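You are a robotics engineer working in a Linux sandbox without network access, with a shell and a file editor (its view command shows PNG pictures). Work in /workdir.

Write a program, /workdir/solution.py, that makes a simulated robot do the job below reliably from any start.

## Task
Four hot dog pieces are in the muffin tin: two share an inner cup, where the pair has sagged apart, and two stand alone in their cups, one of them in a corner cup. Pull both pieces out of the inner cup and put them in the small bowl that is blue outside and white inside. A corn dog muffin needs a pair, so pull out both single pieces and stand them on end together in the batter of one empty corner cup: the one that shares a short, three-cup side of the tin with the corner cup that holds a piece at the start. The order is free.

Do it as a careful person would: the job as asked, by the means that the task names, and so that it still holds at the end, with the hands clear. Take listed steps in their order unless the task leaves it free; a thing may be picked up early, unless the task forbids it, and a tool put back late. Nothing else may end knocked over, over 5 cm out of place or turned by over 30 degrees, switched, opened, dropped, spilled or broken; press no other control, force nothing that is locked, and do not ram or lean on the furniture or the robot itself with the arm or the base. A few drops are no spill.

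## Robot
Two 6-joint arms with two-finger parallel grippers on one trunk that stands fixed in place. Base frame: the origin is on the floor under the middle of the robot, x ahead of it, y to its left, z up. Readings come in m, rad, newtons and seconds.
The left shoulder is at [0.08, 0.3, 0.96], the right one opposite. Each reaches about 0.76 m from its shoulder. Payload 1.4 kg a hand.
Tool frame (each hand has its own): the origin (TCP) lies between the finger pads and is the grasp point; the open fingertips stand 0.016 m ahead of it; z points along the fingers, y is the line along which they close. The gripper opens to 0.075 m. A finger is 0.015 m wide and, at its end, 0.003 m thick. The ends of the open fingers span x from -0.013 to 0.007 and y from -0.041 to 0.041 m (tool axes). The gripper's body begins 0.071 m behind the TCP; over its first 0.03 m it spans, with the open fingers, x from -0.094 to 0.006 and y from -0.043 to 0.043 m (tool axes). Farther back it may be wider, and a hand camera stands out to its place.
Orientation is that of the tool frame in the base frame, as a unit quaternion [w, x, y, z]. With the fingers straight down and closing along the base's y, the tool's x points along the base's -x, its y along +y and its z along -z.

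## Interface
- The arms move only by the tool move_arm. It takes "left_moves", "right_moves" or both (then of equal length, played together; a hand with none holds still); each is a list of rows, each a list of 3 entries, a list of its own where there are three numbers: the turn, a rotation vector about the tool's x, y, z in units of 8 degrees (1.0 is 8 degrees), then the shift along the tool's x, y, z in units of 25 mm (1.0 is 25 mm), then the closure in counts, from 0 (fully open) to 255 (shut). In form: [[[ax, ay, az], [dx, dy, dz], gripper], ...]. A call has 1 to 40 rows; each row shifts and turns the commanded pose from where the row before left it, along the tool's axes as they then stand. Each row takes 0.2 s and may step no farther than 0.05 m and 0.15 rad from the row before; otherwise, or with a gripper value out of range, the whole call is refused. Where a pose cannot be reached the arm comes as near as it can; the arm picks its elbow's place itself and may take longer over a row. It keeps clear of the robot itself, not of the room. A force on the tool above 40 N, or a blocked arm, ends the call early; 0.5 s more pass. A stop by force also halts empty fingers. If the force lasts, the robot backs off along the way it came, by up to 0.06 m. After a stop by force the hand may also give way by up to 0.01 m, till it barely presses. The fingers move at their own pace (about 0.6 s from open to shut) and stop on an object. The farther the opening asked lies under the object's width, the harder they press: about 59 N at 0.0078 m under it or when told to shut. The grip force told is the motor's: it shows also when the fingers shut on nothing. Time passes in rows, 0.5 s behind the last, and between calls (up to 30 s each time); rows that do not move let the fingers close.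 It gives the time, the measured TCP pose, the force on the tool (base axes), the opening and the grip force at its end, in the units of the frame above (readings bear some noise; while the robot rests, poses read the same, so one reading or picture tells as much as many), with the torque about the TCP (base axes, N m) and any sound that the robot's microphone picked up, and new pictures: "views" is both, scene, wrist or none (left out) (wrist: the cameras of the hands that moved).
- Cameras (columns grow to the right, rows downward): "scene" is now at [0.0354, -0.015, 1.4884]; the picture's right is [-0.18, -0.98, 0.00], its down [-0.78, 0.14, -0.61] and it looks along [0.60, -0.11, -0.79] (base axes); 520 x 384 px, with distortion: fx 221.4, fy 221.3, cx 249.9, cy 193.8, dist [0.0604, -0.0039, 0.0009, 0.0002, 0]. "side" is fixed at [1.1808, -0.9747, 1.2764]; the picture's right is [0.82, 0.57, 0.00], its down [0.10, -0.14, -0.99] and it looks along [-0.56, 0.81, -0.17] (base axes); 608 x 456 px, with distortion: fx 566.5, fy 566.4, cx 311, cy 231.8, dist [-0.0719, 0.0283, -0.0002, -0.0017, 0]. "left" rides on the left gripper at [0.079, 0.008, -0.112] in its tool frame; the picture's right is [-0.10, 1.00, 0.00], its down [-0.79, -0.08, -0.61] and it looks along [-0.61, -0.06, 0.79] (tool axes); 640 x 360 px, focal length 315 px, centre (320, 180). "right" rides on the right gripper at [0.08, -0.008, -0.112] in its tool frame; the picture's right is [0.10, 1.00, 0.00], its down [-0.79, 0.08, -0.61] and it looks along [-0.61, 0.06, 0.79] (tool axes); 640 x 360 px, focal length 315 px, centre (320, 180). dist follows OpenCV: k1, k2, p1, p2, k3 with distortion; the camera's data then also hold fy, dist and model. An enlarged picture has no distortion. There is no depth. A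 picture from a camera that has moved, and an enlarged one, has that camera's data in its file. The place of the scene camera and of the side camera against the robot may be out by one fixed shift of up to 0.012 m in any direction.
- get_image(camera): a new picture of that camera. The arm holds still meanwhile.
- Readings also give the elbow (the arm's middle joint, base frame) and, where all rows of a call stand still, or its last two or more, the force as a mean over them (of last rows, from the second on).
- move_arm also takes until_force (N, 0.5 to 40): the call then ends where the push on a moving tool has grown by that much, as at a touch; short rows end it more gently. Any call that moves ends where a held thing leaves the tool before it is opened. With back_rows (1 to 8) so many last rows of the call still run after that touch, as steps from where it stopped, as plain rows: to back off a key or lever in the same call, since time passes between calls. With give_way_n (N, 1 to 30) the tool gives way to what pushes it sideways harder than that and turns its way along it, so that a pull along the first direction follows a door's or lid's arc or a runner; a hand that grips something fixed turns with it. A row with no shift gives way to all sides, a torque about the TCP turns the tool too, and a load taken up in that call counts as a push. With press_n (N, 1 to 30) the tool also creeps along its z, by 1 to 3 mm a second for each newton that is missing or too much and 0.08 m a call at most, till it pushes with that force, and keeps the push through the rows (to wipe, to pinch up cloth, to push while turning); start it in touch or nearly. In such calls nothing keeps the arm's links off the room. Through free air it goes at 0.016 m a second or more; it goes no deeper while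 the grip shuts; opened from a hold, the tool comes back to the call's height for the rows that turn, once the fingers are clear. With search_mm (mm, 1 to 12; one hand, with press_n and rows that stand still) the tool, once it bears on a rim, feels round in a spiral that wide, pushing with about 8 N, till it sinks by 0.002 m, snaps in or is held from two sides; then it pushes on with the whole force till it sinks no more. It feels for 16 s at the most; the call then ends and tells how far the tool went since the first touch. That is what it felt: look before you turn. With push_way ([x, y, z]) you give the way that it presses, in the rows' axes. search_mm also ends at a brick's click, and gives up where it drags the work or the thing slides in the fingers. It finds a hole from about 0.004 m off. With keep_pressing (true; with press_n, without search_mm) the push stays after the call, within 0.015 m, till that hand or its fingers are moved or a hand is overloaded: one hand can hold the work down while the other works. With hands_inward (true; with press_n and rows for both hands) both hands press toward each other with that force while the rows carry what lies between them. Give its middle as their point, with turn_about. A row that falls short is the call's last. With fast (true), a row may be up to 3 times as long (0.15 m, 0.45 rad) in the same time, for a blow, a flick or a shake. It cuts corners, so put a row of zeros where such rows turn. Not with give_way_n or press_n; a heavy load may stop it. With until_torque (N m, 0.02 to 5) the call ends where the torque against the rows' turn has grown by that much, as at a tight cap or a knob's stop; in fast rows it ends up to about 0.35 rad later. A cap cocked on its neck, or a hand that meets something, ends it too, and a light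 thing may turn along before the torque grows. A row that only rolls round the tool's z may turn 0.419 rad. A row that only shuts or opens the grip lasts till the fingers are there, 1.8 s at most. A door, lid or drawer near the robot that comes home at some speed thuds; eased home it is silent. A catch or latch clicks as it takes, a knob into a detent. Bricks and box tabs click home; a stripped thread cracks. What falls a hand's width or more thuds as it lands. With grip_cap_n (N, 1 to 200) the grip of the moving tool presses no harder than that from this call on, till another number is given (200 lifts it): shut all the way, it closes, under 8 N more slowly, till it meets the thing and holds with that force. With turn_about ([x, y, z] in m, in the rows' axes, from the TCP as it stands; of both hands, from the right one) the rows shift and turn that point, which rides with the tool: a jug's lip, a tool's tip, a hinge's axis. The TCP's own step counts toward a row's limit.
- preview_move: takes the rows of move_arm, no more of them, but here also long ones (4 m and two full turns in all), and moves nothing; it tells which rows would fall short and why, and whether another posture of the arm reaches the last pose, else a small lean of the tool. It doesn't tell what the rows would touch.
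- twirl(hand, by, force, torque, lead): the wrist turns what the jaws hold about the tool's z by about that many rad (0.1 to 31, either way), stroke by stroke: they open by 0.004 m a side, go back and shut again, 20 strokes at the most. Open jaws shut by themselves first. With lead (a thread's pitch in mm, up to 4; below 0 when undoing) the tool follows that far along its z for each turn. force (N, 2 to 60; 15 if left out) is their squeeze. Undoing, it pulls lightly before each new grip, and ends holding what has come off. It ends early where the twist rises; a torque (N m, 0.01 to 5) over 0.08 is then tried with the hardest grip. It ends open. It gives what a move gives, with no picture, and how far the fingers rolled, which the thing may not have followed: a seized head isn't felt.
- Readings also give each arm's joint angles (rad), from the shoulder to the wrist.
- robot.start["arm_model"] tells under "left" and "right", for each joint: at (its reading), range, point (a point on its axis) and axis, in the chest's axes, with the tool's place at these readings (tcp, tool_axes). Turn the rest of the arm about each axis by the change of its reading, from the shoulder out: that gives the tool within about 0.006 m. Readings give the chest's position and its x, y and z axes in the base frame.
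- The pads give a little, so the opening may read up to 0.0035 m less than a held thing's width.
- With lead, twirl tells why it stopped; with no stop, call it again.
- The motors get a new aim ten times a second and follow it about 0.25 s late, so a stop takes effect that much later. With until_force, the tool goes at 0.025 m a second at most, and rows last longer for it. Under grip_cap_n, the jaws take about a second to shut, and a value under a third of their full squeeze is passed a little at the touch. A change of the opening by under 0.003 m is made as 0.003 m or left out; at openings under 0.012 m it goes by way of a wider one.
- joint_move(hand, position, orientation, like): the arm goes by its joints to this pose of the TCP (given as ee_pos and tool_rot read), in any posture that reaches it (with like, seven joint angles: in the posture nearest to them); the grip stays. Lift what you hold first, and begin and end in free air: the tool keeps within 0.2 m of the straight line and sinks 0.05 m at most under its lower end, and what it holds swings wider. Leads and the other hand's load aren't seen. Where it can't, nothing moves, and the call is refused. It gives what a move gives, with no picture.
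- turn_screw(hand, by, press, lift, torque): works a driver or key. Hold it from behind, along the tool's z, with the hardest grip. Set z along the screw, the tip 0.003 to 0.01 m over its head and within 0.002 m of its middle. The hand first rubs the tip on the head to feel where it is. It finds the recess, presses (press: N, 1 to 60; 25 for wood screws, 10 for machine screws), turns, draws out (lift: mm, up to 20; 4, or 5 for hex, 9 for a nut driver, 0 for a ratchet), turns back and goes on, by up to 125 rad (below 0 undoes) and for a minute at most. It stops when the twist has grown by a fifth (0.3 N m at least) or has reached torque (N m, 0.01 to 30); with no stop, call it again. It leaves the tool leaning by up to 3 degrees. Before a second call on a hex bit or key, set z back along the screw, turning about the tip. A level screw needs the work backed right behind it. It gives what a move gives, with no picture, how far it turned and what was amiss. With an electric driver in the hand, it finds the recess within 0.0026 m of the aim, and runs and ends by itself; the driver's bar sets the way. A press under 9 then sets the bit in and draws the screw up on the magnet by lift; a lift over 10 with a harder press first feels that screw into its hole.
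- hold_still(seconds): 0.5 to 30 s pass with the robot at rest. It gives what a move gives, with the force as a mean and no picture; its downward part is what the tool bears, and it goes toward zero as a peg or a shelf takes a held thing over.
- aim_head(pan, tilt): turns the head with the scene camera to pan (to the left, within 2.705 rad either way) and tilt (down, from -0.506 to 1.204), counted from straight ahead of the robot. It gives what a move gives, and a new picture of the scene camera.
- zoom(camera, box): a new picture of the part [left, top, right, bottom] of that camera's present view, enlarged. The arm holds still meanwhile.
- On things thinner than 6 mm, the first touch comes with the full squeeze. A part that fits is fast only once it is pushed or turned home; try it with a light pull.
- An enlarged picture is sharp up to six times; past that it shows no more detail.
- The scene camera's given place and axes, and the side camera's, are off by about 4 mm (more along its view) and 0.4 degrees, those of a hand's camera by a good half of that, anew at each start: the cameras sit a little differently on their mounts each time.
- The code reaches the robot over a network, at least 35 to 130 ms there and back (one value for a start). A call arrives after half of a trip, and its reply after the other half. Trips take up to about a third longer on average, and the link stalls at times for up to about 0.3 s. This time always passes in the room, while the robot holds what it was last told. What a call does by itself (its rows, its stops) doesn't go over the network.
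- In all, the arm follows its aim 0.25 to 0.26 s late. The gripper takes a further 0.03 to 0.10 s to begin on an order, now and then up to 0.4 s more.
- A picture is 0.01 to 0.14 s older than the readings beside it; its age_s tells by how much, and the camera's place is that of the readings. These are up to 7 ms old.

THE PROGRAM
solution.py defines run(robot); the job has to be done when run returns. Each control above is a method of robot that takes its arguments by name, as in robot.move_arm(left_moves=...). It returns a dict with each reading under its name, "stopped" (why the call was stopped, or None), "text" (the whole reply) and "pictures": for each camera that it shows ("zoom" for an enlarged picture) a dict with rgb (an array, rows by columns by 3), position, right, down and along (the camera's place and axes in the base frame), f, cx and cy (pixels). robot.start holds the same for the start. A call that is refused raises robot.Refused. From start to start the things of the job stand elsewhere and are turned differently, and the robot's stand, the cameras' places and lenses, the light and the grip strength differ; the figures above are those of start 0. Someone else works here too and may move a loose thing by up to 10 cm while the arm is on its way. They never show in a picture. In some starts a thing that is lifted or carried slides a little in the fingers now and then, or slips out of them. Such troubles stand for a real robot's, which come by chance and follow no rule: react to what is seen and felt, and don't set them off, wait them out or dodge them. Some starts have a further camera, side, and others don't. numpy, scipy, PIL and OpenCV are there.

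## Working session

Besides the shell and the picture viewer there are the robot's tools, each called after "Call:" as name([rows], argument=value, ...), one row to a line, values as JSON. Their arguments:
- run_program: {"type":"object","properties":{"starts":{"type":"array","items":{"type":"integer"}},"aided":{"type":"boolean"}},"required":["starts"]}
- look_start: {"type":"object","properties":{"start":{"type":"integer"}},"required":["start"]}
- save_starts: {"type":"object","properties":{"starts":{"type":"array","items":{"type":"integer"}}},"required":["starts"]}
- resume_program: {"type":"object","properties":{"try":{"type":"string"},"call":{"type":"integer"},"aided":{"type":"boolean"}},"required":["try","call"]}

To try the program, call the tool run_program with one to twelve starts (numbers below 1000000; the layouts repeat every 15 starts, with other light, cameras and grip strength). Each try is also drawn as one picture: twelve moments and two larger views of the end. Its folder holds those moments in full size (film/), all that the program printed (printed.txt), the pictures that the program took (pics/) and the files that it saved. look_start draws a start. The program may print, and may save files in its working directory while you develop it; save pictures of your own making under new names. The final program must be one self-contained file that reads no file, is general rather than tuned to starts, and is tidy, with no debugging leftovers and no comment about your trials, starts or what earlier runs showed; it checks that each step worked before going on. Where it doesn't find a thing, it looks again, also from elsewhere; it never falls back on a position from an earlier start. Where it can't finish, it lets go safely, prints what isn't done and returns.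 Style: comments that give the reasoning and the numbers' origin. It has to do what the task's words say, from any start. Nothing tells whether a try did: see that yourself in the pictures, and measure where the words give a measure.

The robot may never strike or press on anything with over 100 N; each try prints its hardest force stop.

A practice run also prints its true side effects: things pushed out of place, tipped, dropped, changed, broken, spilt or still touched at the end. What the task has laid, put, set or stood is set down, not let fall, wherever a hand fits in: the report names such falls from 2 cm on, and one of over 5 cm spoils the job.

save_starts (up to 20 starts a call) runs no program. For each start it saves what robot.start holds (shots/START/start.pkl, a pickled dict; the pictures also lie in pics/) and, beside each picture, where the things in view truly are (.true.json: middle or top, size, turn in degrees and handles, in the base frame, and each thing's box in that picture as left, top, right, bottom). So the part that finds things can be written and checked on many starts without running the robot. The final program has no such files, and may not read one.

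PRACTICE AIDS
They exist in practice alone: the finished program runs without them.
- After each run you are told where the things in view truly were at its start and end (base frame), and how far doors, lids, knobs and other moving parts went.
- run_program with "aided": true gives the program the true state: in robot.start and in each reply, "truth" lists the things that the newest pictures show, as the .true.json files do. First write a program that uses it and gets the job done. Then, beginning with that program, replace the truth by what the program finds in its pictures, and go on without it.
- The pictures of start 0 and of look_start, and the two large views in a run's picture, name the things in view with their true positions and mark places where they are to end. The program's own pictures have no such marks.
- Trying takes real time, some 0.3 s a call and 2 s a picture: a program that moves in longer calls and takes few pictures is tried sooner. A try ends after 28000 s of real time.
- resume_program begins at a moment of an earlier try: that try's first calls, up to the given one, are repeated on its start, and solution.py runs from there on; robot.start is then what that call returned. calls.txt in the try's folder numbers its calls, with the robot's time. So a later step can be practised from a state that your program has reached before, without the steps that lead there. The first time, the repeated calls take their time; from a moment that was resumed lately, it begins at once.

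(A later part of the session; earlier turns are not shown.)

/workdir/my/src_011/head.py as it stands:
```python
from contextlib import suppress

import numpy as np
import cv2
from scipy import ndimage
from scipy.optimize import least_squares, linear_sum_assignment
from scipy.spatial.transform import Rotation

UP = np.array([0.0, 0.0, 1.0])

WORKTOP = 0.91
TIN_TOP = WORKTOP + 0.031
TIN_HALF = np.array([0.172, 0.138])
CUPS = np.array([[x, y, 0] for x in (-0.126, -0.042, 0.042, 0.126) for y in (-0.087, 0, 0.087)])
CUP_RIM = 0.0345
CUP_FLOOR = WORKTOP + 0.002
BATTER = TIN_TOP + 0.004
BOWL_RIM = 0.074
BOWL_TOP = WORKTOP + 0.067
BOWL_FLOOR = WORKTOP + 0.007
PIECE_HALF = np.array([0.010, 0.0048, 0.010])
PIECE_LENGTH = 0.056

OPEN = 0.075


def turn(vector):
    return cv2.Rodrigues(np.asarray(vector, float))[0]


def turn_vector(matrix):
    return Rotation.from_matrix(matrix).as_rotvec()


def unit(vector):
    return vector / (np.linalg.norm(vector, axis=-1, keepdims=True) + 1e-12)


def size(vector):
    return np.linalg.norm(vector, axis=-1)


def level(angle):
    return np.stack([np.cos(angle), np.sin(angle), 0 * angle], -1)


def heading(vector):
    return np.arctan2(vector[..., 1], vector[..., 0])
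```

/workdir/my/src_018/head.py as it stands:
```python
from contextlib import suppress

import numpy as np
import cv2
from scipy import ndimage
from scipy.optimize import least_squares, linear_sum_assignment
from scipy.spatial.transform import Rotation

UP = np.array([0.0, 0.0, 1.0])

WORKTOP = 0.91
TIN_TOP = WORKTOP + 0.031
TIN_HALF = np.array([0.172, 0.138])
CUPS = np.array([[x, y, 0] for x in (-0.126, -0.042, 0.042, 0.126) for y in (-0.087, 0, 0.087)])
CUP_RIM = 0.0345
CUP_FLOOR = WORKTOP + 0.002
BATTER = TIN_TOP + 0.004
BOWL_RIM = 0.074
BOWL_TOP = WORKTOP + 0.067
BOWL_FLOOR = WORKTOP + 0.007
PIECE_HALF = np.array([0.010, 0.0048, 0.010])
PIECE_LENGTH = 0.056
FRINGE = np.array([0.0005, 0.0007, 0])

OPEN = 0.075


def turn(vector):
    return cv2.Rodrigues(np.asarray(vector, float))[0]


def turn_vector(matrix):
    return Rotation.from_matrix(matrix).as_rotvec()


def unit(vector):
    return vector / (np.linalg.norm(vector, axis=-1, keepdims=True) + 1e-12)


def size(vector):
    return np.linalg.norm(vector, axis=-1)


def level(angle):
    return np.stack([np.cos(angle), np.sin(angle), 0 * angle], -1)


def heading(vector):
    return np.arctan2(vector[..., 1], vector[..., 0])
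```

```bash
cd /workdir && ls && wc -l src/*.py && cat build.sh
```

```text
an1.py
an2.py
an3.py
an4.py
an5.py
build.sh
dat.py
e1.py
e10.py
e11.py
e12.py
e13.py
e14.py
e15.py
e16.py
e2.py
e3.py
e4.py
e5.py
e6.py
e7.py
e8.py
e9.py
flt.py
kin.py
lib0.py
m1.py
mont.py
my
pics
runs
shots
solution.py
src
start0
t1.py
t2.py
t3.py
vis.py
  424 src/act.py
  258 src/ctl.py
  166 src/ctl_old.py
  135 src/dbg.py
   74 src/head.py
  259 src/job.py
  540 src/see.py
 1856 total
#!/bin/bash
cd /workdir
cat src/head.py src/see.py src/ctl.py src/job.py src/act.py > solution.py
[ "$1" = final ] || cat src/dbg.py >> solution.py
[ "$1" = drop -o "$1" = move ] && sed -i "s/^FAULT = False/FAULT = '$1'/" solution.py
python3 -c "import ast;ast.parse(open('solution.py').read())"; python3 -m pyflakes solution.py 2>/dev/null | head
```

```bash
cd /workdir && cat src/head.py src/act.py
```

```text
"""Moves the sagged pair of hot dog pieces to the blue bowl and stands the two single pieces in the free corner cup.

The arms' readings are a centimetre and some degrees off, while a piece is only 9 mm thick. So the tin serves as the
measuring frame: each picture is fitted to the rims of its twelve cups, which tells where the camera, and with it the
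hand, really is. The pieces are fitted to the red outlines in three such pictures. The job is a loop of "look, then do
the next thing that is missing", so a piece that slipped or toppled, or a bowl that was moved, is just a new state.

Units are metres, radians and newtons; places are in the base frame unless noted.
"""
from contextlib import suppress

import cv2
import numpy as np
from scipy import ndimage
from scipy.optimize import least_squares, linear_sum_assignment
from scipy.spatial.transform import Rotation

# Sizes of the kitchen's things. Where they stand and how they are turned is found in the pictures.
WORKTOP = 0.91                                  # height of the counter
TIN_TOP = WORKTOP + 0.031
TIN_HALF = np.array([0.172, 0.138])             # half of the tin's length and width
CUPS = np.array([[x, y, 0] for x in (-0.126, -0.042, 0.042, 0.126) for y in (-0.087, 0, 0.087)])  # from its middle
CORNER_MATES = {0: 2, 2: 0, 9: 11, 11: 9}       # corner cups that share a three-cup side, as indices into CUPS
CUP_RIM = 0.0345                                # radius
CUP_FLOOR = WORKTOP + 0.002
BATTER = TIN_TOP + 0.004                        # its highest lumps
BOWL_RIM = 0.074                                # radius
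BOWL_TOP = WORKTOP + 0.067
BOWL_FLOOR = WORKTOP + 0.007
PIECE_HALF = np.array([0.010, 0.0048, 0.010])   # a split sausage: half width, half thickness, rounding of its end
PIECE_LENGTH = 0.056                            # middle of the range, 5 to 6.5 cm; each one is measured

# The gripper, from the robot's description (tool frame).
OPEN = 0.075
TIP = np.array([0.007, 0, 0.016])
CAMERA = np.array([0.079, 0, -0.112])

UP = np.array([0.0, 0.0, 1.0])
CLOSING = np.array([0.0, 1.0, 0.0])             # the fingers' line of closing in the tool frame


class Setback(Exception):
    """A step did not go as planned; the job takes a fresh look and goes on from what it sees."""


def turn(vector):
    """Rotation matrix of a rotation vector."""
    return cv2.Rodrigues(np.asarray(vector, float))[0]


def turn_vector(matrix):
    return Rotation.from_matrix(matrix).as_rotvec()


def size(vector):
    return np.linalg.norm(vector, axis=-1)


def unit(vector):
    return vector / (size(vector)[..., None] + 1e-12)


def level(angle):
    """Horizontal unit vector with this heading."""
    return np.stack([np.cos(angle), np.sin(angle), 0 * angle], -1)


def heading(vector):
    return np.arctan2(vector[..., 1], vector[..., 0])


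def grid(*values):
    """All combinations of the values, as one flat array for each."""
    return [v.ravel() for v in np.meshgrid(*values)]


# ---------------------------------------------------------------------------------------------------------------------
# The job
# ---------------------------------------------------------------------------------------------------------------------

# Expected errors (shift, turn) for the rim fits. A hand is read about 1 cm and 3 degrees off, and that changes by half
# as much between postures; the bowl's one circle tells little about turns. The scene camera is off by under a degree,
# so there it is mainly the thing's own place that is sought.
FIRST_FIT = np.array([0.01] * 3 + [0.05] * 3)
NEXT_FIT = np.array([0.006] * 3 + [0.025] * 3)
BOWL_FIT = np.array([0.008] * 3 + [0.015] * 3)
SCENE_TIN_FIT = np.array([0.008, 0.008, 0.006, 0.01, 0.01, 0.04])
SCENE_BOWL_FIT = np.array([0.012, 0.012, 0.003, 0.002, 0.002, 0.002])

TOGETHER = 0.005        # a gap that is within what the pictures can tell from touching
MOST_STEPS = 24         # the job takes 6 to 8, and a fallen piece about 3 more
MOST_SETBACKS = 8


class Job(Planner):
    def __init__(self, robot):
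        super().__init__([Hand(robot, "left"), Hand(robot, "right")], Counter())
        self.robot = robot
        self.scene = None                           # the scene camera's whole view
        self.scene_fix = np.eye(3), np.zeros(3)     # corrects its pose so that the tin lies level at its height
        self.views = {}                             # for each piece, the enlarged scene view it was last found in
        self.bowl_red = 0
        self.load = None                            # name, grasp, the piece in the tool frame, the cup it goes to
        self.not_found = []                         # a piece's name for each search that was in vain
        self.presses = self.setbacks = 0

    # Finding the tin and the bowl

    def park(self, hand):
        """Before its shoulder and turned outward, an arm is clear of the counter, the other and the head's view."""
        yaw = hand.sign * np.radians(25)
        home = np.r_[(hand.shoulder + 0.28 * level(yaw))[:2], HOVER + 0.02]
        if size(hand.p - home) > 0.03:
            hand.rise()
            hand.move((home, tool_axes(yaw, np.radians(38))), step=0.04)

    def zoom(self, centre, half):
        """An enlarged scene view of the box with this centre and these half sides."""
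        pixels = self.scene.project(centre + np.array(grid(*[(-h, h) for h in half])).T)
        box = np.clip([np.floor(pixels.min(0)), np.ceil(pixels.max(0))], 0, self.scene.red.shape[::-1])
        try:
            view = View(self.robot.zoom(camera="scene", box=box.astype(int).ravel().tolist())["pictures"]["zoom"])
        except self.robot.Refused as refusal:
            raise Setback(f"no enlarged picture: {refusal}") from None
        view.displace(*self.scene_fix)
        return view

    def candidates(self, known, spot):
        """Places to try: where the thing was last seen, then what the head spots ahead, left, right and lower."""
        if known:
            yield known
        for pan, tilt in ((0, 0.8), (0.35, 0.85), (-0.35, 0.85), (0, 1.0)):
            self.scene = View(self.robot.aim_head(pan=pan, tilt=tilt)["pictures"]["scene"])
            yield from spot(self.scene)

    def locate_tin(self):
        """Finds the tin and returns its enlarged view."""
        old = self.counter.tin
        for guess in self.candidates(old, spot_tins):
            self.scene_fix = np.eye(3), np.zeros(3)
            view = self.zoom(guess.centre, np.abs(guess.axes[:, :2]) @ TIN_HALF + 0.025)
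            (R, t), quality = fit_rims(view, guess, guess.centre, SCENE_TIN_FIT)
            if quality > 0.76:      # a fit that is off by a whole row has at most 9 of the 12 rims
                break
        else:
            raise Setback("the muffin tin is not to be seen")
        seen = R @ guess.centre + t
        tin = Tin(seen, heading(R @ guess.axes[:, 0]))
        fix = tin.axes @ (R @ guess.axes).T
        self.scene_fix = fix, tin.centre - fix @ seen
        view.displace(*self.scene_fix)
        if old:     # if it has been moved, its cups keep their numbers and its pieces went along
            if np.cos(tin.yaw - old.yaw) < 0:
                tin = Tin(tin.centre, tin.yaw + np.pi)
            R = tin.axes @ old.axes.T
            for name, piece in self.pieces.items():
                if old.outside(piece.middle) < 0:
                    self.pieces[name] = piece.displaced(R, tin.centre - R @ old.centre)
        self.counter.tin = tin
        return view

    def locate_bowl(self):
        """Finds the bowl, by its size and its blue outside, and returns its enlarged view."""
        for guess in self.candidates(self.counter.bowl, spot_bowls):
            view = self.zoom(guess.centre - 0.03 * UP, [0.1, 0.1, 0.035])
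            (R, t), quality = fit_rims(view, guess, guess.centre, SCENE_BOWL_FIT)
            bowl = Bowl(R @ guess.centre + t)
            _, _, wall, inside, blue = bowl.probes(view)
            if quality > 0.7 and np.median(sample(blue, view.project(wall)) - sample(blue, view.project(inside))) > 0.2:
                self.counter.bowl = bowl
                return view
        raise Setback("the blue bowl is not to be seen")

    def locate_both(self):
        for hand in self.hands:
            self.park(hand)
        return self.locate_tin(), self.locate_bowl()

    # Finding the pieces

    def look(self, hand, target, bearing):
        """A hand's view of the target from about 0.3 m and that far round to its own side; None if there is none."""
        yaw, tilt, distance = grid(-hand.sign * np.radians(np.arange(-15, 71, 5)), np.radians(np.arange(25, 51, 5)),
                                   [0.3, 0.34, 0.38])
        R = tool_axes(yaw, tilt)
        # The picture begins 8 degrees off the fingers' direction and their tips show at 29; the target goes between.
        p = target - distance[:, None] * tool_axes(yaw, tilt + np.radians(23))[:, :, 2] - R @ CAMERA
        cost = ((-hand.sign * yaw - bearing) / 0.25) ** 2 + ((tilt - 0.55) / 0.2) ** 2 + (distance - 0.3) / 0.05
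        cost[np.minimum(p, p + R @ CAMERA)[:, 2] < HOVER - 0.025] = np.inf
        cost, p, R = cheapest(cost + self.reach_cost(hand, p, R), p, R)
        if not np.isfinite(cost):
            return None
        hand.move((p, R), step=0.04)
        view = hand.view()
        self_placed = (hand.register(view, self.counter.tin, FIRST_FIT, 0.5)
                       or hand.register(view, self.counter.bowl, BOWL_FIT, 0.6))
        self.park(hand)
        return view if self_placed else None

    def survey(self, scene, target, centre, radius, expected):
        """The pieces round centre, from the scene view and two hand views; after a setback, from other sides."""
        views = [scene]
        for bearing in np.roll([0.87, 0.6, 0.3], -self.setbacks):
            for hand in self.hands:
                view = len(views) < 3 and self.look(hand, target, bearing)
                if view:
                    views.append(view)
        if len(views) < 3:
            raise Setback("the hands' cameras make out neither the tin nor the bowl")
        return find_pieces(views, self.counter, centre, radius, expected)

    def survey_tin(self, scene):
        """The pieces in and on the tin. The hands aim at the middle of the red that the scene view shows there."""
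        tin, height = self.counter.tin, TIN_TOP + 0.015
        rows, columns = np.nonzero(cv2.erode(scene.red, np.ones((3, 3))) > 0.9)
        rays = scene.rays(np.c_[columns, rows].astype(float))
        spots = scene.p + rays * (height - scene.p[2]) / rays[:, 2:]
        spots = spots[tin.outside(spots) < 0]
        middle = (spots.min(0) + spots.max(0)) / 2 if len(spots) else tin.centre
        expected = [piece for piece in self.others() if tin.outside(piece.middle) < 0]
        found = self.survey(scene, np.r_[middle[:2], height], tin.centre, 0.21, expected)
        return [piece for piece in found if tin.outside(piece.middle) < 0.01]

    def name_pieces(self, found):
        """Tells the pair from the singles by their cups, and the goal from the single in a corner."""
        cups = [self.cup_of(piece) for piece in found]
        pair, singles = ([k for k, cup in enumerate(cups) if cup is not None and cups.count(cup) == n] for n in (2, 1))
        corners = [cups[k] for k in singles if cups[k] in CORNER_MATES]
        if len(pair) != 2 or len(singles) != 2 or len(corners) != 1:
            raise Setback("a pair and two single pieces, one in a corner cup, are not what is seen")
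        self.goal = CORNER_MATES[corners[0]]
        pair.sort(key=lambda k: found[k].lean)      # the upright one first: that makes room to right the other
        singles.sort(key=lambda k: cups[k] != corners[0])
        self.pair = ["upright piece of the pair", "sagging piece of the pair"]
        self.singles = ["single piece from the corner", "other single piece"]
        for name, k in zip(self.pair + self.singles, pair + singles):
            # The foot is hidden, but an upright piece stands on the floor. A leaning one is taken to be short, so that
            # it is set down too deep, where it slides in the fingers, rather than too high.
            piece = found[k]
            length = (piece.top[2] - CUP_FLOOR) / piece.up[2] if piece.lean < UPRIGHT else 0.05
            self.pieces[name] = Piece(piece.top, piece.up, piece.face, np.clip(length, 0.045, 0.068))

    def note(self, name, piece, scene):
        """Takes over a new pose, but keeps the known length."""
        length = self.pieces[name].length
        top = piece.top if piece.lean < LYING else piece.middle + piece.up * length / 2
        self.pieces[name], self.views[name] = Piece(top, piece.up, piece.face, length), scene

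    def update(self):
        """Looks at everything afresh, and so checks what the last step did."""
        scene, bowl_view = self.locate_both()
        found = self.survey_tin(scene)
        if not self.pair:
            self.name_pieces(found)
        # The root favours "one piece went far and the others stayed" over "several shifted a little".
        names = list(self.pieces)
        moved = np.array([[size(old.at(0.015) - new.at(0.015)) for new in found] for old in self.others()])
        rows, columns = linear_sum_assignment(np.sqrt(moved.reshape(len(names), len(found))))
        for row, column in zip(rows, columns):
            self.note(names[row], found[column], scene)
        red = self.counter.bowl.red_area(bowl_view)
        for row, name in enumerate(names):
            if row not in rows:
                self.account_for(name, red)
        self.bowl_red = red

    def account_for(self, name, red):
        """A piece that has left the tin shows as new red in the bowl (3 to 12 cm²), or is sought on the counter."""
        bowl, last = self.counter.bowl, self.pieces[name].middle
        arrived = name in self.pair and bowl.radius(last) < 0.15 and red > self.bowl_red + 0.0002
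        if not arrived:
            place = np.r_[last[:2], WORKTOP + 0.02]
            scene = self.zoom(place, [0.17, 0.17, 0.02])
            nearby = [piece for piece in self.others() if size(piece.middle - place) < 0.12]
            strays = [piece for piece in self.survey(scene, place, place, 0.16, nearby)
                      if all(size(piece.middle - other.middle) > 0.012 for other in self.others(name))]
            if strays:
                self.note(name, min(strays, key=lambda piece: size(piece.middle - place)), scene)
                return
            # It may also lie behind the first piece, or have pushed that out of sight.
            arrived = name in self.pair and bowl.radius(last) < BOWL_RIM and red > 0.0001
        if arrived:
            self.in_bowl[name] = self.pieces[name].foot - bowl.centre
        else:
            self.not_found.append(name)
            if self.not_found.count(name) < 3:      # after looks from all three sides, the job goes on without it
                raise Setback(f"the {name} is not to be seen")
        del self.pieces[name]

    # Handling them

    @staticmethod
    def hover(hand, p, R, back, height):
        """A view from over p and a little back, in nearly the final posture, so that its correction holds there."""
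        hand.move((np.r_[p[:2], height] - back * level(heading(R[:, 2])), R))
        return hand.view()

    def approach(self, grasp):
        hand = grasp.hand
        view = self.hover(hand, grasp.p, grasp.R, 0.05, max(grasp.p[2], TIN_TOP + 0.02) + 0.065)
        if not hand.register(view, self.counter.tin, NEXT_FIT, 0.45):
            if self.counter.tin.outside(grasp.p) < 0:
                raise Setback("the tin is not where it was")
            hand.register(view, self.counter.bowl, BOWL_FIT, 0.5)
        return view

    def pick(self, name, grasp, cup):
        piece, hand, R = self.pieces[name], grasp.hand, grasp.R
        views = [self.approach(grasp), self.views[name]]
        seen, match, _ = fit_piece(piece, views, self.counter, CLOSE, self.others(name))
        if match < 0.5 or size(seen.middle - piece.middle) > 0.008:
            raise Setback(f"the {name} is not where it was")
        depth = (piece.top - grasp.piece.at(0.01)) @ piece.up
        p = grasp.p + (seen.at(depth) - piece.at(depth)) * [1, 1, 0]
        hand.jaws(grasp.opening)
        if piece.lean < SLANTED and grasp.opening > 0.055:
            # Wide-open tips sweep over the cup's rim as they close, so they go the last bit down only when inside it.
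            hand.lower(p + 0.003 * UP, R)
            hand.narrow(0.026)
            hand.creep(p, R)
        else:
            hand.lower(p - 0.0015 * UP * (piece.lean > LYING), R)   # a lying piece is too thin to stop short of
        hand.pinch(grasp.across)
        grasp.across = hand.width > 0.013
        grasp.p = grasp.p + (hand.p - p) * UP
        self.load = name, grasp, grasp.held(), cup
        hand.rise()

    def put(self):
        name, grasp, held, target = self.load
        hand = grasp.hand
        if hand.squeeze < HELD / 2:
            raise Setback(f"the {name} is not in the fingers")
        # The pose as corrected on the way can put a target at the limit of the reach beyond it.
        for cup in [target] + self.free_cups(name)[:4]:
            cost, p, R = self.placing(hand, name, held, cup)
            if np.isfinite(cost):
                break
            self.fell_short.append((hand, cup))
        else:
            self.put_back()
            raise Setback(f"the {hand.side} hand finds no place for the {name}")
        what, thing, spread, back = (("bowl", self.counter.bowl, BOWL_FIT, 0.03) if cup is None else
                                     ("tin", self.counter.tin, NEXT_FIT, 0.01))
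        view = self.hover(hand, p, R, back, HOVER)
        if not hand.register(view, thing, spread, 0.45):
            self.locate_both()
            raise Setback(f"the {what} is not where it was")
        # The same picture shows the whole piece, and so whether it has slid in the fingers.
        seen, match, _ = fit_piece(held.displaced(hand.R, hand.p), [view], self.counter, IN_HAND, self.others(name))
        if match > 0.5:
            held = seen.displaced(hand.R.T, -hand.R.T @ hand.p)
            cost, *pose = self.placing(hand, name, held, cup)
            if np.isfinite(cost):
                p, R = pose
        hand.move((np.r_[p[:2], HOVER], R))
        hand.lower(p, R)
        self.release(held, 0.015 if cup is None else 0.006)

    def release(self, held, slack):
        """Opens only by slack till the fingers are up, so that they push nothing beside the piece."""
        name, hand = self.load[0], self.load[1].hand
        placed = held.displaced(hand.R, hand.p)
        self.pieces[name] = Piece(placed.top, placed.up, placed.face, self.pieces[name].length)
        self.load = None
        hand.jaws(hand.width + slack)
        hand.rise()
        hand.jaws(OPEN)

    def put_back(self):
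        _, grasp, held, _ = self.load
        grasp.hand.rise()
        grasp.hand.move((np.r_[grasp.p[:2], HOVER], grasp.R))
        grasp.hand.lower(grasp.p, grasp.R)
        self.release(held, 0.01)

    def press_together(self):
        """Closes the gap that the finger needed: shuts round both singles till they just touch."""
        self.presses += 1
        grasp = self.press_plan()
        if grasp is None:
            raise Setback("neither hand gets round both single pieces")
        hand = grasp.hand
        self.approach(grasp)
        hand.jaws(grasp.opening)
        hand.lower(grasp.p, grasp.R)
        closing, pieces = hand.R[:, 1], [self.pieces[name] for name in self.singles]
        halves = [piece.half_width(closing) for piece in pieces]
        hand.narrow(2 * sum(halves) + 0.003)
        if hand.squeeze < HELD:
            hand.jaws(2 * sum(halves) - 0.001)
        hand.steady_squeeze()
        hand.jaws(hand.width + 0.012)
        # The next look starts from where they should now be: either side of the TCP, and righted.
        order = np.sign((pieces[0].top - pieces[1].top) @ closing)
        for name, piece, offset in zip(self.singles, pieces, (order * halves[1], -order * halves[0])):
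            top = piece.top + closing * (offset - (piece.top - hand.p) @ closing)
            self.pieces[name] = Piece(top, piece.up - closing * (piece.up @ closing), piece.face, piece.length)
        hand.rise()
        hand.jaws(OPEN)

    # The course of the job

    def stands(self, name):
        """Whether this is a single that stands in the goal cup, its foot well down in the batter."""
        piece = self.pieces.get(name)
        return (piece and name in self.singles and self.cup_of(piece) == self.goal and piece.lean < UPRIGHT
                and piece.foot[2] < CUP_FLOOR + 0.012)

    def gap(self):
        """Between the singles, near their tops."""
        a, b = (self.pieces[name] for name in self.singles)
        between = (a.at(0.012) - b.at(0.012)) * [1, 1, 0]
        return size(between) - a.half_width(unit(between)) - b.half_width(unit(between))

    def todo(self):
        """The pieces still to be moved, one that is in the goal cup's way first."""
        names = [name for name in self.pieces if not self.stands(name)]
        return sorted(names, key=lambda name: self.cup_of(self.pieces[name]) != self.goal)

    def step(self):
        """Does the next thing that is missing; False if a fresh look shows nothing more to do."""
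        if self.load:
            self.put()
            return True
        self.update()
        for name in self.todo():
            grasp, cup = self.plan(name)
            if grasp:
                self.pick(name, grasp, cup)
                self.put()
                return True
        if self.todo():
            raise Setback("no hand can take the " + " or the ".join(self.todo()))
        if all(map(self.stands, self.singles)) and self.gap() > TOGETHER and self.presses < 2:
            self.press_together()
            return True
        return False

    def recover(self):
        """After a setback: feels whether the load is still held, lets go of anything else, and lifts both hands."""
        if self.load:
            name, grasp, held, _ = self.load
            if grasp.hand.steady_squeeze() < HELD / 2:
                self.pieces[name] = held.displaced(grasp.hand.R, grasp.hand.p)      # it will be sought under there
                self.load = None
        for hand in self.hands:
            empty = not self.load or hand is not self.load[1].hand
            if empty and hand.width < 0.024:
                hand.jaws(hand.width + 0.012)
            with suppress(Setback):
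                hand.rise()
            if empty and hand.closure:
                hand.jaws(OPEN)

    def prepare(self):
        """The hands begin lower than the counter and close to its edge: back off, then up, then a first picture."""
        for hand in self.hands:
            back = hand.p - [0.02, 0, 0]
            hand.move((back, hand.R), (np.r_[back[:2], max(back[2], WORKTOP + 0.08)], hand.R))
            self.park(hand)
            hand.view()

    def do(self):
        """True if the last look showed nothing more to do. Otherwise a held piece is put back and the arms park."""
        with suppress(Setback):
            self.prepare()
        for _ in range(MOST_STEPS):
            try:
                if not self.step():
                    return True
            except Setback as setback:
                print("Setback:", setback)
                self.recover()
                self.setbacks += 1
                if self.setbacks == MOST_SETBACKS:
                    break
        if self.load:
            with suppress(Setback):
                self.put_back()
        for hand in self.hands:
            with suppress(Setback):
                self.park(hand)
        return False

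    def undone(self):
        if not self.pair:
            return ["the pieces were not found, and nothing was moved"]
        missing = [f"the {name} is not in the bowl" for name in self.pair if name not in self.in_bowl]
        missing += [f"the {name} does not stand in the corner cup" for name in self.singles if not self.stands(name)]
        return missing or (["the single pieces stand apart"] if self.gap() > TOGETHER else [])


def run(robot):
    job = Job(robot)
    checked = job.do()
    missing = job.undone() or ([] if checked else ["the last look at the result"])
    print("Not done: " + "; ".join(missing) if missing else "Done.")
```

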